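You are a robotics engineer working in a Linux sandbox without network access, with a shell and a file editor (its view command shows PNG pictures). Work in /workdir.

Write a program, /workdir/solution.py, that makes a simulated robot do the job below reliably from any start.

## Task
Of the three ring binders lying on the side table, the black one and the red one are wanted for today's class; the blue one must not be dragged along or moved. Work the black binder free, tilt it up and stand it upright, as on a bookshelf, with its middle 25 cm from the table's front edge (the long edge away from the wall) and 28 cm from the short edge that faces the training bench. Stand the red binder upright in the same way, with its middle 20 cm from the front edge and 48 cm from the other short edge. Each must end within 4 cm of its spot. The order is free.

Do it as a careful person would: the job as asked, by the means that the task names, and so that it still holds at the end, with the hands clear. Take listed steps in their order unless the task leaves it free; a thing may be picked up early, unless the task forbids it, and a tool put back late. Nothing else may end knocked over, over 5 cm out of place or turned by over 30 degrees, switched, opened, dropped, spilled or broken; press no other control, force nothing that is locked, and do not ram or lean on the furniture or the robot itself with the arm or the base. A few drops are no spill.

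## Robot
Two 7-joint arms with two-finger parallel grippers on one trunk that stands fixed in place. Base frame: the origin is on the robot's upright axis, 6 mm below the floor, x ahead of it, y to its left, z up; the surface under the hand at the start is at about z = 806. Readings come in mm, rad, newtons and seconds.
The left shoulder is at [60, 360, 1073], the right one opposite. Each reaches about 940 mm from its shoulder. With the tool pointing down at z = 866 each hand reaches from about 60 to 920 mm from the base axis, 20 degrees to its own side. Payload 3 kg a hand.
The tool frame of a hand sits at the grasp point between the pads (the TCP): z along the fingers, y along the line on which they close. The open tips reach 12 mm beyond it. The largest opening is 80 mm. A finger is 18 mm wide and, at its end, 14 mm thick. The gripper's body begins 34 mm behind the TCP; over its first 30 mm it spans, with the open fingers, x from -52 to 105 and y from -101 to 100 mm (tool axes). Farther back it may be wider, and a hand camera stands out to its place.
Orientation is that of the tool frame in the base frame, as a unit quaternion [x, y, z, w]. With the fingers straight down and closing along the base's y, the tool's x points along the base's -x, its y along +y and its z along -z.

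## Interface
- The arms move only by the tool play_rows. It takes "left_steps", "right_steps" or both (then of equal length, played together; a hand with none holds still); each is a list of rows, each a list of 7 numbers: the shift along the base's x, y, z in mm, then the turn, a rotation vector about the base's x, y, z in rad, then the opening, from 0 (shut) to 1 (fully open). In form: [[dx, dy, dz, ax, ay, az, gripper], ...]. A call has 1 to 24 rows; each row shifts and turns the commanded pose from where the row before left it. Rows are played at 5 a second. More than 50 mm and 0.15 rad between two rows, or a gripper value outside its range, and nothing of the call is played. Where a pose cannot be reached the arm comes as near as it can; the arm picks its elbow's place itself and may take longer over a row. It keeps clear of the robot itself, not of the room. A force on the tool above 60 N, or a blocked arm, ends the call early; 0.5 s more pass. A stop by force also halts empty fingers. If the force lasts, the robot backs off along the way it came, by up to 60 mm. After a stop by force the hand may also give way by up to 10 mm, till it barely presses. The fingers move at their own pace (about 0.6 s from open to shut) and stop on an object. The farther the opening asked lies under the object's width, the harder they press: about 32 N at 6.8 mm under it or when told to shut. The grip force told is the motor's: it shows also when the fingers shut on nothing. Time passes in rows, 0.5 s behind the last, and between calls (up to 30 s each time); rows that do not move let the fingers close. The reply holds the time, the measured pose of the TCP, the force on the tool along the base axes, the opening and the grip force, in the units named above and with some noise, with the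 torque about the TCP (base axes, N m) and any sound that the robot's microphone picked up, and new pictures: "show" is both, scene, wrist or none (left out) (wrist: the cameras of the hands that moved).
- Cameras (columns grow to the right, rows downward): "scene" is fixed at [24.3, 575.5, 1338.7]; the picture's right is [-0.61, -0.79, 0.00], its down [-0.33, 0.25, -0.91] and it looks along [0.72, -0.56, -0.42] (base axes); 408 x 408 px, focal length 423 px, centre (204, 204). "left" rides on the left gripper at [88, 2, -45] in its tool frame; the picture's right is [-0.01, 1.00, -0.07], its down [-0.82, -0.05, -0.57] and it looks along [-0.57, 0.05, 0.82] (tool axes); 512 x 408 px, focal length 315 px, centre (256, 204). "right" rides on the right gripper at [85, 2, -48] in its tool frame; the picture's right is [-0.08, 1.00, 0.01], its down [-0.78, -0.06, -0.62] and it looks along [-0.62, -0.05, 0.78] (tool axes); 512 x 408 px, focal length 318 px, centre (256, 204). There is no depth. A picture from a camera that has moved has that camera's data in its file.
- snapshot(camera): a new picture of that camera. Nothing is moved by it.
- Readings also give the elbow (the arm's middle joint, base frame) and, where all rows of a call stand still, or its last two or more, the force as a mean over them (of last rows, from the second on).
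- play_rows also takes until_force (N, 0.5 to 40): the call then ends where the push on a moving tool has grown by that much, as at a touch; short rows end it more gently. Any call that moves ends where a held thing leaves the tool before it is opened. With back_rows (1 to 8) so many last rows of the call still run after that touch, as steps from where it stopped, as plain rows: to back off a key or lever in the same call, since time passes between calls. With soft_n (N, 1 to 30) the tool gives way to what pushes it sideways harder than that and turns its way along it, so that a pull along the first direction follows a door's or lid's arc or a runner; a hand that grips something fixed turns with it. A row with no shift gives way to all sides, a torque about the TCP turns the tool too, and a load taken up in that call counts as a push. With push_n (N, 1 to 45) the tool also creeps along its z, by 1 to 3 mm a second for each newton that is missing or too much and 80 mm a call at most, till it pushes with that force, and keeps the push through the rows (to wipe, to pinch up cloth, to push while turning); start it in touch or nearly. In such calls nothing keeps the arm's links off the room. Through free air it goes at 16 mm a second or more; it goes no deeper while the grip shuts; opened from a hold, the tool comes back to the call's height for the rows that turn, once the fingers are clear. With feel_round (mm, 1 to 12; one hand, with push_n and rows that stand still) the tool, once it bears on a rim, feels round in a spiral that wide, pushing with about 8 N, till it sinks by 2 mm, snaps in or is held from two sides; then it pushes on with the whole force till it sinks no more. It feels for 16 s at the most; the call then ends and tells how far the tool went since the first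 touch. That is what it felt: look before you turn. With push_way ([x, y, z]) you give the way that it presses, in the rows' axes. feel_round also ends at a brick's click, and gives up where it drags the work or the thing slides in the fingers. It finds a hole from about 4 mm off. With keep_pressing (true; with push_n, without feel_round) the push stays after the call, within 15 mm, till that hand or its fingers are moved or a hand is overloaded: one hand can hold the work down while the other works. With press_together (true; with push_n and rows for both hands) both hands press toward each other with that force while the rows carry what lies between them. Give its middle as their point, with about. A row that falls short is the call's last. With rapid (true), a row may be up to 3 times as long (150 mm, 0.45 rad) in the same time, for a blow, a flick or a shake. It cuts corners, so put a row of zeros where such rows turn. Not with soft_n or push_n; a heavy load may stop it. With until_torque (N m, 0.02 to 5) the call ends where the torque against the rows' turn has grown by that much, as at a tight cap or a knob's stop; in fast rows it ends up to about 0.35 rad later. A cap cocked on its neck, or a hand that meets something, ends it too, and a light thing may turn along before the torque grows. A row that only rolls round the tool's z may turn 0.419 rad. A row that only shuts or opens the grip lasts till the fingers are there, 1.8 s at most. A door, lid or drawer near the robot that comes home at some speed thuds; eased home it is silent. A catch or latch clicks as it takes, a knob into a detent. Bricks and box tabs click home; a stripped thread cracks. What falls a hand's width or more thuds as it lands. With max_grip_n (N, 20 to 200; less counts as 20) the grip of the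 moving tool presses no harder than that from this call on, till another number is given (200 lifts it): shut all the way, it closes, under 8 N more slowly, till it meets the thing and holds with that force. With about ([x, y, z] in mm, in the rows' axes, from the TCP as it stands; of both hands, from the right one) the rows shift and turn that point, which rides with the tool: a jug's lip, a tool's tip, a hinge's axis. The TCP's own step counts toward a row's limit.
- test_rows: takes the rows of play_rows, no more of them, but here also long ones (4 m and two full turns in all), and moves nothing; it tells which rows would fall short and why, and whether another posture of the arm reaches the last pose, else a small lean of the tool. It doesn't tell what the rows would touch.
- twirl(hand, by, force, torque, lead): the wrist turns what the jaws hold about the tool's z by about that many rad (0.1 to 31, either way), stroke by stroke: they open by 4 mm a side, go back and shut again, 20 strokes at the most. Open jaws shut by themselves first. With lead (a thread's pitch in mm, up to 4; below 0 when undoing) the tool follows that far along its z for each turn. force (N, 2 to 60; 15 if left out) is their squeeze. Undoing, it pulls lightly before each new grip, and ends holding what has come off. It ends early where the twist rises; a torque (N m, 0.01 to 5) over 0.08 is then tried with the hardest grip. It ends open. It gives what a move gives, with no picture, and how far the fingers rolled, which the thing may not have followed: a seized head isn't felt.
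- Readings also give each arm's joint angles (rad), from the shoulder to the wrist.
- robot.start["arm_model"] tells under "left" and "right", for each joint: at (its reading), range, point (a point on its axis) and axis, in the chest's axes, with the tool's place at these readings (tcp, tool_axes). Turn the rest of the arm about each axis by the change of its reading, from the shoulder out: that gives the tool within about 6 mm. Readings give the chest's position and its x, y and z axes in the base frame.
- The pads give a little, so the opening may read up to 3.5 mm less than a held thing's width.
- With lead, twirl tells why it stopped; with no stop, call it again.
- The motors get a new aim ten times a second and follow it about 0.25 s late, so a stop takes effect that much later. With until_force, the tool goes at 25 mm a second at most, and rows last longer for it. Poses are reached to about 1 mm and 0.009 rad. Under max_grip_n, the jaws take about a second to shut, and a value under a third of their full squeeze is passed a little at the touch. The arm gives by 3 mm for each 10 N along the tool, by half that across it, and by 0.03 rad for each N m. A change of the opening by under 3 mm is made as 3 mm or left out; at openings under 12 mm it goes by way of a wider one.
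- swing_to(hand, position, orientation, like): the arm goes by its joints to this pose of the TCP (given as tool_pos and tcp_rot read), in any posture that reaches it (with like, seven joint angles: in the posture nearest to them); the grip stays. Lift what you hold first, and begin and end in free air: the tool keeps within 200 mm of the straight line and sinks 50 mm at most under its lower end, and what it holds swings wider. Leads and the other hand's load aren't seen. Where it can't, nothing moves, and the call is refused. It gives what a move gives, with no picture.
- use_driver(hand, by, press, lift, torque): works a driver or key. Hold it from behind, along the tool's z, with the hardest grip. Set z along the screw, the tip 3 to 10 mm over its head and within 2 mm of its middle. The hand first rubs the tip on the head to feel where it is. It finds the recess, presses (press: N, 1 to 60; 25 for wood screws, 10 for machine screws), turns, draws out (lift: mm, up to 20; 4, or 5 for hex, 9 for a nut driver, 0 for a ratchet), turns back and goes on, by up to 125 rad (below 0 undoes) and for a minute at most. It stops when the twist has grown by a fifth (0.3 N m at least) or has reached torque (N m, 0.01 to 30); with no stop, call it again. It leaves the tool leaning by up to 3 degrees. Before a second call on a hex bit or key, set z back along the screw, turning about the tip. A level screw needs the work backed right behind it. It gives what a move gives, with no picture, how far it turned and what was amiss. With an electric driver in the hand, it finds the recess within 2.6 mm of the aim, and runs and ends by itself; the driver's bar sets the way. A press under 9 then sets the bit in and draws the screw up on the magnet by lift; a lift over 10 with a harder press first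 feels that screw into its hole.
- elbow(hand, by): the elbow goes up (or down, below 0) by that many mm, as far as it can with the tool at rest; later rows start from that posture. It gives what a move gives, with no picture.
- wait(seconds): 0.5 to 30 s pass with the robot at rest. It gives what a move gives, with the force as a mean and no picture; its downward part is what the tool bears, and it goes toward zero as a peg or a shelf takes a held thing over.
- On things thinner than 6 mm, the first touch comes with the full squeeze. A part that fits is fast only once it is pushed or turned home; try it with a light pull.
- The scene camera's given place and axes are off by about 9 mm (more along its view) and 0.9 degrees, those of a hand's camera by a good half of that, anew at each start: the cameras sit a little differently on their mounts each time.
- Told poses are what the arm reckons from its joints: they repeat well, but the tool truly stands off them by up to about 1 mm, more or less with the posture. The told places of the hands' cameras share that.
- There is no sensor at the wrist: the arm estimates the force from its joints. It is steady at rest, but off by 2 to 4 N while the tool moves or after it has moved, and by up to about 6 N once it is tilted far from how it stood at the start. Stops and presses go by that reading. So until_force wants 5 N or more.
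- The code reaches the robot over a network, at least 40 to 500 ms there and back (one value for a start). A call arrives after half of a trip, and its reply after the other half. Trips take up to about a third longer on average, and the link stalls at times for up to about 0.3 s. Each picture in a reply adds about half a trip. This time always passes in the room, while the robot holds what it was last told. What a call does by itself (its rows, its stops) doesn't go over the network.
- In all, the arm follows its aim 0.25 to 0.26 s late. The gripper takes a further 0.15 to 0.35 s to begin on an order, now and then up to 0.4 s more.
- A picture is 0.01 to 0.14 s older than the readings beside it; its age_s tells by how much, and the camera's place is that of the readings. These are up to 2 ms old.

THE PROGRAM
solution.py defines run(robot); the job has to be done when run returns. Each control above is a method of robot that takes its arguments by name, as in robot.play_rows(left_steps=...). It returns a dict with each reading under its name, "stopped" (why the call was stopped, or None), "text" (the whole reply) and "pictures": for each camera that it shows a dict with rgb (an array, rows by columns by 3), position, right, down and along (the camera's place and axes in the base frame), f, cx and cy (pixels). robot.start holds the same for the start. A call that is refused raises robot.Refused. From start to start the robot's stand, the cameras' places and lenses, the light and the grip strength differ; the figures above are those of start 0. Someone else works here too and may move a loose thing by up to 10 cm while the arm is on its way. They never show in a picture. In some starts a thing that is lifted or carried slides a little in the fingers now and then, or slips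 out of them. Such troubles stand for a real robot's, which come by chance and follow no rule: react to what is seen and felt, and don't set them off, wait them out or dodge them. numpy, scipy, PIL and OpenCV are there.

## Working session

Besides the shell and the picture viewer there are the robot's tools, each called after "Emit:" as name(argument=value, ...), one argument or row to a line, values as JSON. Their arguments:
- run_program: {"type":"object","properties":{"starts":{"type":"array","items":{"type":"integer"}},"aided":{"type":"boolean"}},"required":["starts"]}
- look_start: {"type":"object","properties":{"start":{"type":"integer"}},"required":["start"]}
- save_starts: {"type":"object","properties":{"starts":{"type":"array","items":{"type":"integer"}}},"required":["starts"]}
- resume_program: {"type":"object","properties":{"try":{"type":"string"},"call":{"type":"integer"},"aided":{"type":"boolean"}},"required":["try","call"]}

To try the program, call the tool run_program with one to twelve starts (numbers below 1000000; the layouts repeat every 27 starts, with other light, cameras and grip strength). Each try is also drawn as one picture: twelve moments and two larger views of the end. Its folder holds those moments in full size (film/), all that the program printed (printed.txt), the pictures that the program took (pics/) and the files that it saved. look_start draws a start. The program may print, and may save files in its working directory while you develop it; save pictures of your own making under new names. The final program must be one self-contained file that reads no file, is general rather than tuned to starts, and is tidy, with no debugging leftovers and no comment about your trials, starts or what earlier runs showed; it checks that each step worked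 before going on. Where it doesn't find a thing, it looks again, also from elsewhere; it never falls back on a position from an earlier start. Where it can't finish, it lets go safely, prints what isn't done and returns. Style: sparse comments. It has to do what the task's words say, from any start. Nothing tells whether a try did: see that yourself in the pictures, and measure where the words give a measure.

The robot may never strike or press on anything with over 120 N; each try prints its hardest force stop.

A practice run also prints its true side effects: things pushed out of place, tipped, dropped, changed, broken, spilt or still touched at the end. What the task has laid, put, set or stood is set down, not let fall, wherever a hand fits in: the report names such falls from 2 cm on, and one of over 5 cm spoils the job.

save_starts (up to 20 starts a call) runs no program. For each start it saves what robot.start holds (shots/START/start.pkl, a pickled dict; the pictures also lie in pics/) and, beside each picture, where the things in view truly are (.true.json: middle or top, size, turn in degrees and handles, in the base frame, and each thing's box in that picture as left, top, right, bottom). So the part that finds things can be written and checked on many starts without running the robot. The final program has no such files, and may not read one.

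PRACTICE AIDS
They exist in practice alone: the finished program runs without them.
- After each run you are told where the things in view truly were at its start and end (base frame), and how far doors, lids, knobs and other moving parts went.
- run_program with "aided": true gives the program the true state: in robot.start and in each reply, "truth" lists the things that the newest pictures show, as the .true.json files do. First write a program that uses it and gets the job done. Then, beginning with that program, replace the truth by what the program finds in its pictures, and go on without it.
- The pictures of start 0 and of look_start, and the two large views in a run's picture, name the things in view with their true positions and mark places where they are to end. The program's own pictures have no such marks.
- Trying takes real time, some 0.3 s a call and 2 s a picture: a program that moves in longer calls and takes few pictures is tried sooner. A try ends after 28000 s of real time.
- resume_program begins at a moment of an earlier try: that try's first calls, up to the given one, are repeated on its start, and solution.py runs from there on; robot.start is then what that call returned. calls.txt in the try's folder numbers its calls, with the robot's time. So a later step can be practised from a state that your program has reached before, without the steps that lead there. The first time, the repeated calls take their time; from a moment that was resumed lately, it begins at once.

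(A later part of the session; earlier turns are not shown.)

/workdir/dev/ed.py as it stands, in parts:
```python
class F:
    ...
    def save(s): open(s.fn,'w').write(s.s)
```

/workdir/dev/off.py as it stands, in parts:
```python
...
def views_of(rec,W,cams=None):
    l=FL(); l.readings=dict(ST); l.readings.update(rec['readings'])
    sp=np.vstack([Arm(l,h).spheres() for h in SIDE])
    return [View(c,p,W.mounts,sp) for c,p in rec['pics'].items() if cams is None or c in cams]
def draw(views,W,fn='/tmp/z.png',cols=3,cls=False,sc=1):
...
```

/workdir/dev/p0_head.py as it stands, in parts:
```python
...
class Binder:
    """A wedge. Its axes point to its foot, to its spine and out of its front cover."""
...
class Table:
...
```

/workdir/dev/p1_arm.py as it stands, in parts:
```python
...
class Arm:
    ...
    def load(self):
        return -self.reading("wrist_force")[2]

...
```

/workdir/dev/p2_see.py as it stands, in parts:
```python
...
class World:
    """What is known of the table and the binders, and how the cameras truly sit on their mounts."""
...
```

Emit:
run_program(
  starts=[110,111,112,117,120,121,122,123,124,125,126,127],
)

```text
start 110: the program ran to its end; ended at 169 s after 92 calls; force stops 0; side effects: none; picture: runs/017_start110/film.png
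truly, at the start (base frame, mm): ring binder middle [672.0, 79.0, 910.0], turned 93.0 degrees; side table top top [942.0, 186.0, 803.0], turned -177.0 degrees; ring binder middle [667.0, 186.0, 835.0], turned 93.0 degrees; ring binder middle [681.0, -106.0, 835.0], turned 93.0 degrees
truly, at the end (base frame, mm): ring binder middle [839.0, -294.0, 958.0], turned -88.0 degrees; side table top top [942.0, 186.0, 803.0], turned -177.0 degrees; ring binder middle [756.0, 445.0, 958.0], turned -88.0 degrees; ring binder middle [681.0, -106.0, 835.0], turned 93.0 degrees
The black binder stands on its spot.
The red binder stands on its spot.

start 111: the program ran to its end; ended at 271 s after 172 calls; force stops 0; side effects: none; picture: runs/017_start111/film.png
truly, at the start (base frame, mm): ring binder middle [628.0, 113.0, 900.0], turned 94.0 degrees; side table top top [905.0, 230.0, 794.0], turned -176.0 degrees; ring binder middle [630.0, 222.0, 826.0], turned 94.0 degrees; ring binder middle [676.0, -58.0, 826.0], turned 94.0 degrees
truly, at the end (base frame, mm): ring binder middle [817.0, -247.0, 959.0], turned -85.0 degrees; side table top top [905.0, 230.0, 794.0], turned -176.0 degrees; ring binder middle [709.0, 484.0, 959.0], turned -86.0 degrees; ring binder middle [676.0, -58.0, 826.0], turned 94.0 degrees
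Looking again: the red binder did not get all the way: its weight has gone from the hand.
Looking again: the red binder did not get all the way: its weight has gone from the hand.
Looking again: the red binder did not get all the way: its weight has gone from the hand.
Looking again: the red binder slipped out.
The black binder stands on its spot.
The red binder stands on its spot.

start 112: the program ran to its end; ended at 238 s after 147 calls; force stops 0; side effects: none; picture: runs/017_start112/film.png
truly, at the start (base frame, mm): ring binder middle [658.0, -129.0, 908.0], turned 85.0 degrees; side table top top [952.0, 19.0, 798.0], turned 175.0 degrees; ring binder middle [675.0, 56.0, 831.0], turned 85.0 degrees; ring binder middle [649.0, -234.0, 831.0], turned 85.0 degrees
truly, at the end (base frame, mm): ring binder middle [783.0, -447.0, 957.0], turned -96.0 degrees; side table top top [952.0, 19.0, 798.0], turned 175.0 degrees; ring binder middle [799.0, 300.0, 957.0], turned -96.0 degrees; ring binder middle [648.0, -234.0, 831.0], turned 85.0 degrees
Looking again: the red binder slipped out.
Looking again: the red binder slipped out.
Looking again: the red binder slipped out.
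The black binder stands on its spot.
The red binder stands on its spot.

start 117: the program ran to its end; ended at 196 s after 113 calls; force stops 0; side effects: none; picture: runs/017_start117/film.png
truly, at the start (base frame, mm): ring binder middle [646.0, 15.0, 914.0], turned 84.0 degrees; side table top top [932.0, 33.0, 802.0], turned 174.0 degrees; ring binder middle [656.0, 66.0, 836.0], turned 84.0 degrees; ring binder middle [665.0, -227.0, 836.0], turned 84.0 degrees
truly, at the end (base frame, mm): ring binder middle [758.0, -432.0, 964.0], turned -97.0 degrees; side table top top [932.0, 33.0, 802.0], turned 174.0 degrees; ring binder middle [788.0, 319.0, 964.0], turned -97.0 degrees; ring binder middle [665.0, -227.0, 836.0], turned 84.0 degrees
Looking again: the red binder did not get all the way: its weight has gone from the hand.
The black binder stands on its spot.
The red binder stands on its spot.

start 120: the program ran to its end; ended at 229 s after 109 calls; force stops 0; side effects: none; picture: runs/017_start120/film.png
truly, at the start (base frame, mm): ring binder middle [650.0, -21.0, 912.0], turned 92.0 degrees; side table top top [922.0, 163.0, 802.0], turned -178.0 degrees; ring binder middle [643.0, 165.0, 835.0], turned 92.0 degrees; ring binder middle [653.0, -126.0, 835.0], turned 92.0 degrees
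truly, at the end (base frame, mm): ring binder middle [811.0, -322.0, 961.0], turned -89.0 degrees; side table top top [922.0, 163.0, 802.0], turned -178.0 degrees; ring binder middle [737.0, 424.0, 961.0], turned -88.0 degrees; ring binder middle [653.0, -126.0, 835.0], turned 92.0 degrees
Looking again: the red binder did not get all the way: its weight has gone from the hand.
The black binder stands on its spot.
The red binder stands on its spot.

start 121: the program ran to its end; ended at 174 s after 90 calls; force stops 0; side effects: none; picture: runs/017_start121/film.png
truly, at the start (base frame, mm): ring binder middle [618.0, -129.0, 919.0], turned 84.0 degrees; side table top top [914.0, 14.0, 809.0], turned 174.0 degrees; ring binder middle [638.0, 53.0, 842.0], turned 84.0 degrees; ring binder middle [607.0, -234.0, 842.0], turned 84.0 degrees
truly, at the end (base frame, mm): ring binder middle [737.0, -451.0, 968.0], turned -96.0 degrees; side table top top [914.0, 14.0, 809.0], turned 174.0 degrees; ring binder middle [770.0, 299.0, 968.0], turned -96.0 degrees; ring binder middle [603.0, -233.0, 842.0], turned 84.0 degrees
The black binder stands on its spot.
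The red binder stands on its spot.

start 122: the program ran to its end; ended at 202 s after 96 calls; force stops 0; side effects: none; picture: runs/017_start122/film.png
truly, at the start (base frame, mm): ring binder middle [636.0, 28.0, 914.0], turned 86.0 degrees; side table top top [928.0, 104.0, 807.0], turned 176.0 degrees; ring binder middle [654.0, 137.0, 839.0], turned 86.0 degrees; ring binder middle [659.0, -148.0, 839.0], turned 86.0 degrees
truly, at the end (base frame, mm): ring binder middle [764.0, -367.0, 972.0], turned -95.0 degrees; side table top top [928.0, 104.0, 807.0], turned 176.0 degrees; ring binder middle [768.0, 378.0, 972.0], turned -94.0 degrees; ring binder middle [659.0, -148.0, 839.0], turned 86.0 degrees
The black binder stands on its spot.
The red binder stands on its spot.

start 123: the program ran to its end; ended at 242 s after 139 calls; force stops 0; side effects: none; picture: runs/017_start123/film.png
truly, at the start (base frame, mm): ring binder middle [647.0, -7.0, 919.0], turned 93.0 degrees; side table top top [916.0, 179.0, 810.0], turned -177.0 degrees; ring binder middle [637.0, 177.0, 843.0], turned 93.0 degrees; ring binder middle [651.0, -113.0, 843.0], turned 93.0 degrees
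truly, at the end (base frame, mm): ring binder middle [818.0, -308.0, 969.0], turned -89.0 degrees; side table top top [916.0, 179.0, 810.0], turned -177.0 degrees; ring binder middle [733.0, 436.0, 969.0], turned -88.0 degrees; ring binder middle [649.0, -113.0, 843.0], turned 93.0 degrees
Looking again: the black binder did not get all the way: its weight has gone from the hand.
The black binder stands on its spot.
The red binder stands on its spot.

start 124: the program ran to its end; ended at 319 s after 146 calls; force stops 0; side effects: none; picture: runs/017_start124/film.png
truly, at the start (base frame, mm): ring binder middle [667.0, 80.0, 904.0], turned 86.0 degrees; side table top top [951.0, 111.0, 800.0], turned 176.0 degrees; ring binder middle [675.0, 131.0, 832.0], turned 86.0 degrees; ring binder middle [697.0, -162.0, 832.0], turned 86.0 degrees
truly, at the end (base frame, mm): ring binder middle [791.0, -361.0, 961.0], turned -95.0 degrees; side table top top [951.0, 111.0, 800.0], turned 176.0 degrees; ring binder middle [761.0, 140.0, 961.0], turned 174.0 degrees; ring binder middle [697.0, -162.0, 832.0], turned 86.0 degrees
Looking again: the red binder slipped out.
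Looking again: the left hand fell short (out of reach).
Looking again: the left hand fell short (out of reach).
Looking again: the left hand fell short (out of reach).
Looking again: the left hand fell short (out of reach).
Looking again: the left hand fell short (out of reach).
Looking again: the left hand fell short (out of reach).
Looking again: the left hand fell short (out of reach).
Looking again: the left hand fell short (out of reach).
The black binder stands on its spot.
Not done: the red binder is not seen standing on its spot.

start 125: the program ran to its end; ended at 244 s after 132 calls; force stops 0; side effects: none; picture: runs/017_start125/film.png
truly, at the start (base frame, mm): ring binder middle [658.0, -36.0, 907.0], turned 84.0 degrees; side table top top [951.0, 32.0, 793.0], turned 174.0 degrees; ring binder middle [679.0, 71.0, 827.0], turned 84.0 degrees; ring binder middle [684.0, -230.0, 827.0], turned 84.0 degrees
truly, at the end (base frame, mm): ring binder middle [776.0, -442.0, 958.0], turned -96.0 degrees; side table top top [951.0, 32.0, 793.0], turned 174.0 degrees; ring binder middle [800.0, 315.0, 958.0], turned -95.0 degrees; ring binder middle [684.0, -230.0, 827.0], turned 84.0 degrees
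Looking again: the red binder did not get all the way: its weight has gone from the hand.
Looking again: the red binder did not get all the way: its weight has gone from the hand.
The black binder stands on its spot.
The red binder stands on its spot.

start 126: the program ran to its end; ended at 213 s after 97 calls; force stops 0; side effects: none; picture: runs/017_start126/film.png
truly, at the start (base frame, mm): ring binder middle [672.0, 1.0, 903.0], turned 84.0 degrees; side table top top [958.0, 19.0, 791.0], turned 174.0 degrees; ring binder middle [683.0, 50.0, 825.0], turned 84.0 degrees; ring binder middle [682.0, -224.0, 825.0], turned 84.0 degrees
truly, at the end (base frame, mm): ring binder middle [775.0, -439.0, 953.0], turned -97.0 degrees; side table top top [958.0, 19.0, 791.0], turned 174.0 degrees; ring binder middle [809.0, 304.0, 953.0], turned -97.0 degrees; ring binder middle [682.0, -224.0, 825.0], turned 84.0 degrees
The black binder stands on its spot.
The red binder stands on its spot.

start 127: the program ran to its end; ended at 160 s after 91 calls; force stops 0; side effects: none; picture: runs/017_start127/film.png
truly, at the start (base frame, mm): ring binder middle [630.0, -20.0, 909.0], turned 92.0 degrees; side table top top [901.0, 168.0, 800.0], turned -178.0 degrees; ring binder middle [622.0, 168.0, 833.0], turned 92.0 degrees; ring binder middle [634.0, -123.0, 833.0], turned 92.0 degrees
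truly, at the end (base frame, mm): ring binder middle [796.0, -316.0, 959.0], turned -88.0 degrees; side table top top [901.0, 168.0, 800.0], turned -178.0 degrees; ring binder middle [716.0, 427.0, 959.0], turned -88.0 degrees; ring binder middle [634.0, -123.0, 833.0], turned 92.0 degrees
The black binder stands on its spot.
The red binder stands on its spot.
```

```bash
cd /workdir/runs && python3 ../dev/ev.py 017 | cut -c1-330; grep -n "slipped" -B8 -A32 017_start124/log.txt | cut -c1-230
```

```text
110  8( -7, -4)  3(  2, -3) touch 0.1,0.4 ag 0.70 hm 0.82 pulls 1
111  1(  1, -0)  5( -4, -3) touch -0.0,0.8 ag 0.52 hm 0.46 pulls 1 Looking again: the red binder did not get all the way: its weight has  Looking again: the red binder did not get all the way: its weight has  Looking again: the red binder did not get all the way: its weight has  Looking again: the red binder slipped out.
112 10( -8, -6)  7( -7, -3) touch -0.8,-2.6 ag 0.72 hm 0.71 pulls 1 Looking again: the red binder slipped out. Looking again: the red binder slipped out. Looking again: the red binder slipped out.
117  8( -3, -8)  2(  2, -1) touch -2.1,-1.7 ag 0.69 hm 0.64 pulls 1 Looking again: the red binder did not get all the way: its weight has 
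120 14( -7,-13)  5( -3, -4) touch 2.0,0.1 ag 0.50 hm 0.58 pulls 1 locate red False Looking again: the red binder did not get all the way: its weight has 
121 12( -5,-10)  3( -2, -2) touch 1.3,-1.0 ag 0.72 hm 0.81 pulls 1
122 14( -7,-12) 11( -6, -9) touch 2.9,3.5 ag 0.75 hm 0.80 pulls 1
123 13( -3,-13)  7(  5, -4) touch -2.3,-4.6 ag 0.69 hm 0.76 pulls 1 Looking again: the black binder did not get all the way: its weight ha
124 15( -8,-13) 255(-23,-254) touch 0.8,0.5 ag 0.71 hm 0.79 pulls 1 Looking again: the red binder slipped out. Looking again: the left hand fell short (out of reach). Looking again: the left hand fell short (out of reach). Looking again: the left hand fell short (out of reach). Looking again: the left hand fell short (out of rea
125 20( -5,-19) 10( -8, -5) touch 0.1,-0.6 ag 0.76 hm 0.83 pulls 1 Looking again: the red binder did not get all the way: its weight has  Looking again: the red binder did not get all the way: its weight has 
126 14(-14, -3)  8( -7, -4) touch -1.1,-0.5 ag 0.71 hm 0.85 pulls 1
127 10( -3, -9)  7( -4, -6) touch 3.3,2.4 ag 0.68 hm 0.90 pulls 1
79-SEE has_moved red False 0.83 -> 0.83 [672.6 128.9 832.8] [ 2.2 -0.1 -3.5] []
80-   172.3 l stand/take [535.0, 136.4, 835.3] f [-1.7, -1.3, 2.8] w 80.2 0.1 q [ 0.56  0.53  0.04  2.57 -2.69  1.53  1.49] 
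81-   175.3 l stand/take/grip [534.6, 136.0, 834.9] f [-1.4, 0.3, -1.1] w 68.0 40.9 q [ 0.56  0.53  0.04  2.57 -2.69  1.54  1.49] 
82-LOOK 14 stand/take/confirm ('scene', 'right') 175.3 []
83-SEE has_moved red False 0.82 -> 0.82 [672.6 128.9 832.8] [ 2.2 -0.1 -3.5] []
84-   182.8 l stand [738.3, 146.8, 1136.6] f [2.0, -0.8, 1.5] w 0.0 31.8 q [ 0.28  0.42  0.01  1.36  0.06  1.24 -1.36] stopped in row 24 (left hand): the held thing left the tool; the commanded pose is now the measured one
85-   185.5 l stand/let_go/grip [736.3, 147.1, 1134.1] f [-0.9, -0.5, 1.9] w 79.8 0.2 q [ 0.28  0.42  0.01  1.36  0.06  1.24 -1.36] 
86-   187.6 l stand/let_go [730.3, 153.3, 1193.9] f [-0.9, -1.4, -0.2] w 79.8 0.0 q [ 0.27  0.4   0.01  1.23  0.06  1.38 -1.36] 
87:PRINT Looking again: the red binder slipped out.
88-   188.8 l look_over/park [730.3, 153.2, 1193.6] f [-0.9, -1.0, -0.2] w 79.8 0.1 q [ 0.27  0.41  0.01  1.23  0.06  1.38 -1.36] 
89-   192.1 l look_over/park/swing [454.7, 469.1, 1293.3] f [-0.6, -1.6, 1.2] w 79.8 0.2 q [-0.02 -0.45 -0.23  1.95  0.04  1.62 -0.81] 
90-LOOK 15 look_over ('scene',) 192.1 []
91-LOOK 16 look_over/look_from ('left', 'right') 192.1 []
92-SEE track black False 0.71 -> 0.71 [ 789.3 -361.3  964. ] [-66.   71.5  65.9] []
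93-SEE locate black True 0.71 -> 0.71 [ 789.6 -361.6  964. ] [-66.   71.6  65.9] ['74,74,62,45', '71,70,51']
94-SEE track red False 0.05 -> 0.05 [672.6 128.9 832.8] [ 2.2 -0.1 -3.5] []
95-SEE locate red True 0.05 -> 0.79 [759.4 139.3 963.5] [ 4.7 90.7 -4.8] ['80,80,79,35', '77,76,76']
96-SEE track blue True 0.84 -> 0.84 [ 695.  -162.3  832.5] [ 2.2 -0.1 -3.4] []
97-   201.0 l stand/approach/swing [726.4, 228.0, 1243.2] f [-0.3, -1.6, 1.2] w 79.8 0.1 q [ 0.12  0.51  0.08  0.9   0.05  1.73 -1.48] 
98-LOOK 17 stand/approach/confirm ('scene', 'right') 201.0 []
99-SEE has_moved red False 0.80 -> 0.80 [759.4 139.3 963.5] [ 4.7 90.7 -4.8] []
100-   204.2 l stand/approach [757.4, 221.4, 1222.6] f [1.5, -1.5, 1.5] w 79.8 0.1 q [ 0.14  0.78  0.08  0.5   0.04  1.87 -1.47] 
101-      ! left hand out of reach, approached as far as the arm can: row 3 (row 3: the arm is stretched; short by 18.0 mm and 0.0 rad)
102-PRINT Looking again: the left hand fell short (out of reach).
103-   207.9 l look_over/park/swing [453.6, 469.5, 1293.4] f [1.3, -1.9, 0.0] w 79.8 0.1 q [-0.02 -0.45 -0.24  1.95  0.04  1.63 -0.8 ] 
104-LOOK 18 look_over ('scene',) 207.9 []
105-LOOK 19 look_over/look_from ('left', 'right') 207.9 []
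106-SEE track black False 0.71 -> 0.71 [ 789.6 -361.6  964. ] [-66.   71.6  65.9] []
107-SEE locate black True 0.71 -> 0.72 [ 789.9 -361.5  964. ] [-65.9  71.5  65.9] ['74,74,61,44', '72,72,56']
108-SEE track red False 0.79 -> 0.79 [759.4 139.3 963.5] [ 4.7 90.7 -4.8] []
109-SEE locate red True 0.79 -> 0.78 [759.8 139.8 963.5] [ 4.7 90.6 -4.7] ['81,81,81,80', '77,77,77']
110-SEE track blue True 0.84 -> 0.84 [ 695.2 -162.5  832.5] [ 2.2 -0.1 -3.4] []
111-   216.2 l stand/approach/swing [726.2, 228.0, 1243.4] f [0.1, -1.4, 0.5] w 79.8 0.1 q [ 0.11  0.51  0.09  0.9   0.04  1.74 -1.47] 
112-LOOK 20 stand/approach/confirm ('scene', 'right') 216.2 []
113-SEE has_moved red False 0.79 -> 0.79 [759.8 139.8 963.5] [ 4.7 90.6 -4.7] []
114-   219.3 l stand/approach [758.8, 221.7, 1221.8] f [0.2, -1.7, -0.1] w 79.8 0.0 q [ 0.14  0.81  0.09  0.45  0.03  1.89 -1.47] 
115-      ! left hand out of reach, approached as far as the arm can: row 3 (row 3: the arm is stretched; short by 18.0 mm and 0.0 rad)
116-PRINT Looking again: the left hand fell short (out of reach).
117-   222.9 l look_over/park/swing [453.7, 469.5, 1293.4] f [-0.4, 0.2, 1.9] w 79.8 0.1 q [-0.03 -0.45 -0.23  1.95  0.04  1.63 -0.8 ] 
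118-LOOK 21 look_over ('scene',) 222.9 []
119-LOOK 22 look_over/look_from ('left', 'right') 222.9 []
```

```bash
cd /workdir/runs && for s in 111 123 ; do echo == $s; grep -E ' stand(/carry|/set_down.*|/let_go/grip)? \[|take/grip|PRINT' 017_start$s/log.txt | sed 's/ q \[.*\]//' | cut -c1-170; done
```

```text
== 111
   74.9 r stand/take/grip [441.0, 102.2, 904.3] f [3.6, -1.5, -0.6] w 70.2 65.4 
   80.7 r stand [571.0, 76.3, 1201.0] f [-0.4, 1.6, -9.5] w 70.2 66.2 
   83.0 r stand/carry [623.1, 45.3, 1197.6] f [0.0, 2.5, -10.1] w 70.2 65.8 
   84.6 r stand/carry [676.5, 14.5, 1198.0] f [-0.6, 0.4, -9.7] w 70.2 66.2 
   86.2 r stand/carry [720.8, -15.6, 1199.0] f [-0.1, 1.2, -12.1] w 70.2 66.3 
   87.9 r stand/carry [758.3, -60.2, 1199.5] f [-0.7, 1.9, -9.8] w 70.2 66.2 
   89.7 r stand/carry [771.4, -104.6, 1198.6] f [0.2, 0.6, -9.6] w 70.2 65.9 
   91.2 r stand/carry [786.8, -151.6, 1199.4] f [0.1, 1.6, -8.9] w 70.2 65.4 
   92.8 r stand/carry [800.5, -196.4, 1198.8] f [1.8, 0.8, -11.5] w 70.2 65.8 
   94.4 r stand/carry [816.5, -243.1, 1198.8] f [0.6, 2.0, -10.4] w 70.2 65.6 
   96.2 r stand/carry [815.2, -243.9, 1139.3] f [1.0, -1.0, -11.6] w 70.2 65.6 
   97.3 r stand/carry [815.8, -243.9, 1126.7] f [-0.2, 1.5, -11.7] w 70.2 66.3 
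   100.4 r stand/set_down/feel [816.0, -244.2, 1104.5] f [0.4, 0.8, -9.1] w 70.2 65.8 stopped in row 12 (right hand): the force on the tool changed by as much as was aske
   101.2 r stand/set_down [815.7, -244.4, 1104.3] f [0.7, 0.8, -6.0] w 70.2 66.0 
   102.0 r stand/set_down [815.8, -244.2, 1104.3] f [0.6, 0.4, 1.4] w 70.2 66.0 
   102.8 r stand/set_down [815.8, -243.9, 1104.3] f [1.5, 0.0, 6.6] w 70.2 66.3 
   105.7 r stand/let_go/grip [817.3, -244.1, 1103.7] f [1.5, 1.3, -0.4] w 79.9 0.1 
   136.0 l stand/take/grip [485.3, 212.0, 831.3] f [0.0, 1.3, -1.4] w 69.9 65.6 
   142.0 l stand [700.7, 252.6, 1132.7] f [-1.3, -0.7, 6.5] w 69.4 65.7 
   142.8 l stand/carry [700.5, 252.6, 1132.7] f [-1.3, -1.0, 6.7] w 69.4 66.1 
   144.8 l stand/let_go/grip [700.7, 252.6, 1132.3] f [-1.9, -1.9, -0.3] w 79.9 0.0 
PRINT Looking again: the red binder did not get all the way: its weight has gone from the hand.
   168.4 l stand/take/grip [724.3, 263.2, 1102.1] f [-3.3, -0.1, 4.4] w 69.9 66.2 
   170.8 l stand [723.6, 262.0, 1126.7] f [-1.6, 0.7, -14.1] w 69.9 65.5 
   172.4 l stand/carry [720.9, 293.6, 1127.6] f [0.3, 0.4, -14.0] w 69.9 65.4 
   174.1 l stand/carry [719.1, 327.3, 1133.9] f [-1.9, -3.9, 2.4] w 69.9 65.7 
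   175.3 l stand/carry [719.3, 311.8, 1133.9] f [-2.3, 2.0, 7.8] w 69.9 66.2 
   177.7 l stand/let_go/grip [719.6, 311.7, 1134.2] f [-1.1, -0.9, 1.1] w 79.9 0.1 
PRINT Looking again: the red binder did not get all the way: its weight has gone from the hand.
   196.6 l stand/take/grip [724.4, 311.3, 1103.1] f [-3.0, -1.5, 1.7] w 69.9 65.9 
   198.9 l stand [723.0, 312.1, 1126.9] f [-2.9, 0.0, -14.8] w 69.9 65.8 
   201.1 l stand/carry [720.6, 347.8, 1134.1] f [-1.3, -3.4, 4.3] w 69.7 65.4 
   202.3 l stand/carry [721.6, 330.4, 1134.1] f [-2.2, 1.4, 7.1] w 69.7 65.9 
   204.5 l stand/let_go/grip [721.8, 330.4, 1134.3] f [-1.6, -0.1, 0.1] w 79.7 0.0 
PRINT Looking again: the red binder did not get all the way: its weight has gone from the hand.
   223.6 l stand/take/grip [728.9, 330.0, 1104.2] f [-1.4, -0.7, 4.3] w 69.9 66.3 
   224.7 l stand [728.0, 329.3, 1125.7] f [-1.5, -0.8, -13.5] w 69.9 66.0 
   226.7 l stand/carry [725.8, 355.0, 1138.1] f [-2.0, -0.9, -0.3] w 0.0 50.0 stopped in row 4 (left hand): the held thing left the tool; the commanded pose is now the me
   228.3 l stand/let_go/grip [725.6, 354.7, 1136.8] f [-2.6, -1.1, 1.2] w 79.7 0.0 
PRINT Looking again: the red binder slipped out.
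   247.2 l stand/take/grip [718.7, 317.4, 1104.2] f [-1.7, -0.7, 0.6] w 69.9 66.1 
   248.5 l stand [716.7, 317.0, 1127.0] f [-3.1, -0.2, -13.7] w 69.9 65.6 
   250.1 l stand/carry [716.7, 353.0, 1126.9] f [-0.8, -3.0, -13.9] w 69.9 65.9 
   251.7 l stand/carry [713.3, 388.0, 1127.1] f [-2.9, -2.1, -14.1] w 69.9 65.5 
   253.3 l stand/carry [712.9, 423.6, 1127.0] f [-1.6, -0.8, -13.6] w 69.9 66.1 
   254.9 l stand/carry [711.6, 459.8, 1126.9] f [-0.8, -1.0, -14.6] w 69.9 65.8 
   256.4 l stand/carry [710.4, 487.5, 1126.2] f [-0.9, -2.5, -14.1] w 69.9 66.2 
   257.4 l stand/carry [710.2, 487.2, 1127.0] f [-1.1, -1.4, -15.4] w 69.9 65.7 
   260.4 l stand/set_down/feel [710.9, 487.6, 1104.3] f [-0.1, -1.1, -9.7] w 69.9 65.6 stopped in row 12 (left hand): the force on the tool changed by as much as was aske
   261.2 l stand/set_down [709.9, 487.4, 1104.6] f [-0.5, -0.4, -5.9] w 69.9 65.7 
   262.0 l stand/set_down [710.3, 487.3, 1104.6] f [-1.0, -0.1, 2.9] w 69.9 65.9 
   262.8 l stand/set_down [710.2, 487.0, 1104.5] f [-2.1, 0.0, 9.0] w 69.9 65.9 
   264.8 l stand/let_go/grip [710.7, 487.4, 1104.6] f [-0.6, -0.3, 0.2] w 79.9 0.0 
PRINT The black binder stands on its spot.
PRINT The red binder stands on its spot.
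== 123
   78.7 r stand/take/grip [452.5, -19.2, 924.4] f [1.7, 6.4, -7.2] w 72.2 23.0 
   84.7 r stand [659.3, -47.4, 1213.7] f [-0.6, 2.8, -16.1] w 73.7 23.1 
   87.3 r stand/carry [710.7, -82.6, 1211.4] f [-0.5, 3.5, -19.6] w 73.7 22.4 
   89.2 r stand/carry [749.5, -117.2, 1211.5] f [-2.2, 0.9, -18.3] w 73.7 23.4 
   90.9 r stand/carry [761.8, -149.7, 1209.5] f [0.1, 4.9, -19.0] w 73.7 23.0 
   93.2 r stand/carry [777.6, -195.9, 1212.0] f [0.5, 1.5, -17.7] w 73.7 22.8 
   94.9 r stand/carry [795.3, -249.3, 1211.2] f [-1.3, 2.8, -18.4] w 73.7 23.3 
   96.7 r stand/carry [813.6, -304.3, 1211.6] f [-1.6, 2.5, -15.7] w 73.7 22.9 
   98.3 r stand/carry [814.7, -304.3, 1147.8] f [-0.8, 4.4, -17.9] w 73.7 22.7 
   100.1 r stand/carry [815.1, -302.5, 1136.7] f [1.3, 3.1, -18.5] w 73.7 22.8 
   103.1 r stand/set_down/feel [814.7, -302.2, 1116.4] f [1.3, 1.8, -15.1] w 73.7 23.5 stopped in row 12 (right hand): the force on the tool changed by as much as was ask
   103.9 r stand/set_down [815.0, -303.1, 1116.3] f [2.9, 1.2, -10.0] w 73.7 23.5 
   104.8 r stand/set_down [815.0, -302.6, 1116.2] f [3.8, 1.1, -3.0] w 73.7 22.9 
   105.7 r stand/set_down [815.0, -302.6, 1116.2] f [3.7, 0.8, 1.2] w 73.7 23.0 
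   106.6 r stand/set_down [815.0, -302.6, 1116.2] f [3.6, 0.5, 5.5] w 73.3 23.1 
   108.8 r stand/let_go/grip [814.9, -302.8, 1118.1] f [0.0, 0.9, 1.9] w 80.2 0.1 
   132.2 r stand/take/grip [814.0, -325.5, 1112.8] f [0.7, 6.6, 0.0] w 72.6 23.5 
   134.2 r stand [814.1, -327.1, 1138.4] f [-3.0, -0.8, 2.7] w 71.8 23.0 
   135.1 r stand/carry [814.1, -327.1, 1138.4] f [-2.4, -0.8, 2.7] w 71.8 23.0 
   135.9 r stand/set_down [814.1, -327.4, 1138.3] f [-1.1, -1.2, 7.0] w 71.8 23.1 
   138.0 r stand/let_go/grip [814.2, -327.4, 1138.4] f [0.1, 1.7, 1.0] w 80.2 0.2 
PRINT Looking again: the black binder did not get all the way: its weight has gone from the hand.
   160.6 r stand/take/grip [806.3, -330.9, 1117.1] f [-2.6, -1.4, -0.2] w 72.6 22.3 
   163.0 r stand [805.9, -330.4, 1137.1] f [-0.6, 3.3, -18.2] w 72.6 22.8 
   164.7 r stand/carry [809.7, -319.5, 1134.9] f [-1.0, 1.9, -17.7] w 72.6 22.7 
   166.3 r stand/carry [812.5, -307.8, 1136.0] f [0.7, 0.9, -16.6] w 72.6 23.2 
   167.8 r stand/carry [814.7, -303.4, 1135.7] f [0.6, 1.5, -18.1] w 72.6 22.8 
   170.7 r stand/set_down/feel [814.6, -303.3, 1117.4] f [-2.1, 1.7, -16.3] w 72.6 23.1 stopped in row 11 (right hand): the force on the tool changed by as much as was as
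   171.5 r stand/set_down [814.6, -303.3, 1117.3] f [-0.2, 1.1, -10.0] w 72.6 22.9 
   172.4 r stand/set_down [814.6, -303.5, 1117.3] f [1.2, 0.5, -3.8] w 72.6 22.8 
   173.2 r stand/set_down [814.6, -303.7, 1117.3] f [2.1, 0.1, 1.5] w 72.6 22.7 
   174.1 r stand/set_down [814.5, -304.0, 1117.3] f [2.4, -0.4, 6.1] w 72.6 23.1 
   177.1 r stand/let_go/grip [814.5, -304.3, 1116.1] f [-0.5, 2.5, -1.4] w 80.2 0.0 
   207.3 l stand/take/grip [497.6, 171.1, 846.2] f [-3.5, -1.3, -2.4] w 72.6 23.2 
   213.3 l stand [715.0, 204.2, 1137.5] f [-1.2, 0.0, -18.5] w 73.7 23.1 
   215.8 l stand/carry [716.3, 237.6, 1135.4] f [-0.9, 0.3, -20.5] w 73.7 22.6 
   217.6 l stand/carry [718.8, 272.4, 1136.2] f [-0.2, 1.2, -19.4] w 73.7 23.4 
   219.4 l stand/carry [720.5, 302.5, 1135.0] f [-0.7, 1.1, -21.0] w 72.2 23.0 
   221.1 l stand/carry [721.6, 341.2, 1136.5] f [-1.4, 1.3, -19.5] w 72.2 22.7 
   223.6 l stand/carry [727.3, 390.2, 1133.7] f [-1.5, 1.0, -20.8] w 72.2 23.5 
   225.3 l stand/carry [731.1, 436.2, 1136.9] f [-1.1, -0.6, -19.5] w 72.2 23.1 
   227.1 l stand/carry [731.6, 438.9, 1136.6] f [-0.2, -0.5, -19.4] w 72.2 23.1 
   229.7 l stand/set_down/feel [731.5, 438.3, 1121.1] f [-0.9, -0.3, -17.0] w 72.2 22.4 stopped in row 9 (left hand): the force on the tool changed by as much as was aske
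   230.5 l stand/set_down [731.6, 437.9, 1121.0] f [-0.2, 0.6, -12.7] w 72.2 22.6 
   231.3 l stand/set_down [731.4, 437.8, 1121.0] f [1.1, 0.2, -5.2] w 72.2 23.0 
   232.2 l stand/set_down [731.4, 437.8, 1121.0] f [0.1, -0.1, 2.6] w 72.2 23.4 
   233.1 l stand/set_down [731.4, 437.8, 1121.0] f [-0.6, 1.3, 8.0] w 72.2 22.8 
   236.3 l stand/let_go/grip [731.2, 437.6, 1120.1] f [-0.3, 1.0, -1.1] w 80.2 0.1 
PRINT The black binder stands on its spot.
PRINT The red binder stands on its spot.
```

```bash
cd /workdir/runs && grep -E "LOOK|SEE|PRINT" 017_start120/log.txt | cut -c1-200 | sed -n '28,70p'; echo; grep -E "LOOK|SEE.*red|PRINT" 017_start111/log.txt | cut -c1-200 | sed -n '22,60p'; echo;  grep -E "LOOK|SEE.*black|PRINT|let_go" 017_start123/log.txt | cut -c1-200 | sed -n '15,40p'
```

```text
LOOK 12 stand/approach/confirm ('scene', 'right') 142.1 []
SEE has_moved red False 0.90 -> 0.90 [642.5 163.7 837.3] [2.1 0.  1.8] []
LOOK 13 stand/approach/confirm ('scene', 'right') 145.8 []
SEE has_moved red False 0.87 -> 0.87 [642.5 163.7 837.3] [2.1 0.  1.8] []
LOOK 14 stand/take/confirm ('scene', 'right') 153.8 []
SEE has_moved red False 0.89 -> 0.89 [642.5 163.7 837.3] [2.1 0.  1.8] []
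PRINT Looking again: the red binder did not get all the way: its weight has gone from the hand.
LOOK 15 look_over ('scene',) 171.3 []
LOOK 16 look_over/look_from ('left', 'right') 171.3 []
SEE track black False 0.72 -> 0.72 [ 812.  -323.2  962.9] [-69.7  68.4  70.3] []
SEE locate black True 0.72 -> 0.72 [ 812.  -323.3  962.6] [-69.6  68.4  70.3] ['74,74,72,44', '72,72,71']
SEE track red False 0.25 -> 0.25 [718.1 192.1 961.6] [-1.4 90.   1.4] []
SEE locate red True 0.25 -> 0.68 [727.3 181.8 961.4] [-0.5 90.7  0.6] ['68,66,59,46', '66,60,60']
SEE track blue False 0.76 -> 0.76 [ 652.4 -127.4  836.5] [2.3 0.  1.9] []
SEE locate blue True 0.76 -> 0.77 [ 652.4 -127.5  836.2] [2.2 0.  1.9] ['80,74,73,48', '76,76,76']
LOOK 17 stand/approach/confirm ('scene', 'right') 180.4 []
SEE locate red True 0.61 -> 0.63 [719.5 169.6 987. ] [ 122.    -5.7 -127.3] ['63,62,59,59', '62,56,44']
SEE has_moved red False 0.61 -> 0.61 [727.3 181.8 961.4] [-0.5 90.7  0.6] ['63,62,59,59', '62,56,44']
LOOK 18 stand/approach/confirm ('scene', 'right') 184.8 []
SEE locate red False 0.62 -> 0.62 [727.3 181.8 961.4] [-0.5 90.7  0.6] ['56,50,33,26', '45,44,33']
SEE has_moved red False 0.62 -> 0.62 [727.3 181.8 961.4] [-0.5 90.7  0.6] ['56,50,33,26', '45,44,33']
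LOOK 19 stand/take/confirm ('scene', 'right') 197.9 []
SEE locate red True 0.58 -> 0.50 [731.  183.9 960.5] [-2.3 90.8  2.2] ['66,57,39,33', '48,47,27']
SEE has_moved red False 0.58 -> 0.58 [727.3 181.8 961.4] [-0.5 90.7  0.6] ['66,57,39,33', '48,47,27']
LOOK 20 look_over ('scene',) 227.4 []
LOOK 21 look_over/look_from ('left', 'right') 227.4 []
SEE track black False 0.76 -> 0.76 [ 812.  -323.3  962.6] [-69.6  68.4  70.3] []
SEE locate black True 0.76 -> 0.76 [ 812.3 -323.7  962.3] [-69.7  68.6  70.1] ['76,73,66,40', '75,74,74']
SEE track red False 0.75 -> 0.75 [740.1 423.7 961.6] [-70.7  68.4  70.7] []
SEE locate red True 0.75 -> 0.76 [739.8 423.  962.2] [-71.1  68.2  71.1] ['74,74,73,45', '75,75,74']
SEE track blue True 0.78 -> 0.78 [ 652.5 -127.3  836. ] [2.2 0.  1.9] []
PRINT The black binder stands on its spot.
PRINT The red binder stands on its spot.

PRINT Looking again: the red binder did not get all the way: its weight has gone from the hand.
LOOK 15 look_over ('scene',) 150.2 []
LOOK 16 look_over/look_from ('left', 'right') 150.2 []
SEE track red True 0.08 -> 0.83 [718.3 261.9 960. ] [-1.9 90.9  1.9] []
LOOK 17 stand/approach/confirm ('scene', 'right') 154.7 []
SEE locate red True 0.65 -> 0.64 [715.8 247.4 962.5] [-3.2 90.   3.2] ['65,59,51,45', '63,63,59']
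SEE has_moved red False 0.65 -> 0.65 [718.3 261.9 960. ] [-1.9 90.9  1.9] ['65,59,51,45', '63,63,59']
LOOK 18 stand/approach/confirm ('scene', 'right') 157.7 []
SEE locate red True 0.66 -> 0.59 [722.6 263.2 960. ] [ 124.3    5.3 -125.2] ['62,61,47,41', '58,57,49']
SEE has_moved red False 0.66 -> 0.66 [718.3 261.9 960. ] [-1.9 90.9  1.9] ['62,61,47,41', '58,57,49']
LOOK 19 stand/take/confirm ('scene', 'right') 168.4 []
SEE locate red True 0.46 -> 0.52 [718.1 247.1 962.7] [-3.1 90.3  3.1] ['53,44,42,41', '52,38,37']
SEE has_moved red False 0.46 -> 0.46 [718.3 261.9 960. ] [-1.9 90.9  1.9] ['53,44,42,41', '52,38,37']
PRINT Looking again: the red binder did not get all the way: its weight has gone from the hand.
LOOK 20 look_over ('scene',) 183.1 []
LOOK 21 look_over/look_from ('left', 'right') 183.1 []
SEE track red True 0.72 -> 0.77 [720.6 308.3 960.3] [-38.7  84.5  38.4] []
LOOK 22 stand/approach/confirm ('scene', 'right') 186.8 []
SEE has_moved red False 0.78 -> 0.78 [720.6 308.3 960.3] [-38.7  84.5  38.4] []
LOOK 23 stand/approach/confirm ('scene', 'right') 188.7 []
SEE locate red True 0.66 -> 0.65 [719.  302.2 962.2] [-39.7  83.8  39.6] ['65,64,63,63', '64,64,64']
SEE has_moved red False 0.66 -> 0.66 [720.6 308.3 960.3] [-38.7  84.5  38.4] ['65,64,63,63', '64,64,64']
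LOOK 24 stand/take/confirm ('scene', 'right') 196.6 []
SEE locate red True 0.69 -> 0.73 [721.1 304.8 961.7] [-40.2  83.7  40. ] ['68,68,68,67', '73,71,66']
SEE has_moved red False 0.69 -> 0.69 [720.6 308.3 960.3] [-38.7  84.5  38.4] ['68,68,68,67', '73,71,66']
PRINT Looking again: the red binder did not get all the way: its weight has gone from the hand.
LOOK 25 look_over ('scene',) 209.1 []
LOOK 26 look_over/look_from ('left', 'right') 209.1 []
SEE track red False 0.19 -> 0.19 [719.2 327.2 961.8] [-44.5  82.4  44.2] []
SEE locate red True 0.19 -> 0.73 [726.1 326.3 961.7] [-51.   79.8  50.8] ['73,72,50,34', '73,72,47']
LOOK 27 stand/approach/confirm ('scene', 'right') 213.6 []
SEE has_moved red False 0.83 -> 0.83 [726.1 326.3 961.7] [-51.   79.8  50.8] []
LOOK 28 stand/approach/confirm ('scene', 'right') 215.5 []
SEE locate red True 0.68 -> 0.68 [725.  323.3 960.2] [-51.1  79.3  51. ] ['66,66,66,58', '67,67,67']
SEE has_moved red False 0.68 -> 0.68 [726.1 326.3 961.7] [-51.   79.8  50.8] ['66,66,66,58', '67,67,67']
LOOK 29 stand/take/confirm ('scene', 'right') 223.6 []
SEE has_moved red False 0.81 -> 0.81 [726.1 326.3 961.7] [-51.   79.8  50.8] []
PRINT Looking again: the red binder slipped out.
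LOOK 30 look_over ('scene',) 232.9 []

SEE has_moved black False 0.91 -> 0.91 [590.2 -12.  922.7] [4.3 0.2 2.6] []
LOOK 9 stand/take/confirm ('scene', 'left') 78.7 []
SEE has_moved black False 0.88 -> 0.88 [590.2 -12.  922.7] [4.3 0.2 2.6] []
   108.8 r stand/let_go/grip [814.9, -302.8, 1118.1] f [0.0, 0.9, 1.9] w 80.2 0.1 q [-0.24  0.54  0.43  1.32 -0.27  1.06 -2.98] 
   111.4 r stand/let_go [799.0, -303.6, 1160.9] f [-0.8, 3.2, -2.5] w 80.2 0.0 q [-0.25  0.48  0.45  1.3  -0.24  1.15 -2.99] 
LOOK 10 look_over ('scene',) 116.5 []
LOOK 11 look_over/look_from ('left', 'right') 116.5 []
SEE track black False 0.20 -> 0.20 [ 815.1 -305.4  975.6] [-71.2  68.   71.2] []
SEE locate black True 0.20 -> 0.78 [ 814.  -328.4  974.5] [-70.1  68.6  70.3] ['78,76,76,24', '78,75,75']
LOOK 12 stand/approach/confirm ('scene', 'left') 122.7 []
SEE has_moved black False 0.76 -> 0.76 [ 814.  -328.4  974.5] [-70.1  68.6  70.3] []
LOOK 13 stand/approach/confirm ('scene', 'left') 125.0 []
SEE has_moved black False 0.77 -> 0.77 [ 814.  -328.4  974.5] [-70.1  68.6  70.3] []
LOOK 14 stand/take/confirm ('scene', 'left') 132.2 []
SEE has_moved black False 0.80 -> 0.80 [ 814.  -328.4  974.5] [-70.1  68.6  70.3] []
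   138.0 r stand/let_go/grip [814.2, -327.4, 1138.4] f [0.1, 1.7, 1.0] w 80.2 0.2 q [-0.62  0.74  1.05  1.24 -0.71  1.25 -2.81] 
   139.9 r stand/let_go [798.1, -327.2, 1190.7] f [-0.6, 3.3, -1.9] w 80.2 0.1 q [-0.63  0.67  1.08  1.2  -0.66  1.33 -2.83] 
PRINT Looking again: the black binder did not get all the way: its weight has gone from the hand.
LOOK 15 look_over ('scene',) 144.5 []
LOOK 16 look_over/look_from ('left', 'right') 144.5 []
SEE track black False 0.55 -> 0.55 [ 814.1 -329.8  975.8] [-70.1  68.6  70.3] []
SEE locate black True 0.55 -> 0.78 [ 806.1 -332.8  979.5] [-71.6  67.3  72. ] ['81,80,80,80', '77,77,77']
LOOK 17 stand/approach/confirm ('scene', 'left') 150.9 []
SEE has_moved black False 0.84 -> 0.84 [ 806.1 -332.8  979.5] [-71.6  67.3  72. ] []
LOOK 18 stand/approach/confirm ('scene', 'left') 153.0 []
SEE has_moved black False 0.77 -> 0.77 [ 806.1 -332.8  979.5] [-71.6  67.3  72. ] []
```

```bash
cd /workdir/dev && cat > sh.py <<'E'
from off import *
def world_of(rec):
    W=World(); m,s,t,b=rec['world']; W.mounts.update(m); W.size=s; W.table=Table(**t); W.binders={n:Binder(**x) for n,x in b.items()}; return W
# sh.py run:looks:worldlook ...
if __name__=='__main__':
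    ims=[]
    for a in sys.argv[1:]:
        r,ls,w=a.split(':'); L=pickle.load(open(f'/workdir/runs/{r}/looks.pkl','rb')); W=world_of(L[int(w)])
        draw(sum([views_of(L[int(i)],W) for i in ls.split(',')],[]),W,cols=3); ims.append(np.array(Image.open('/tmp/z.png')))
    Image.fromarray(np.vstack(ims)).save('/tmp/z.png')
E
python3 sh.py 017_start120:15,16:17 017_start111:15,16:17 017_start123:10,11:12
```

```text
(no output)
```

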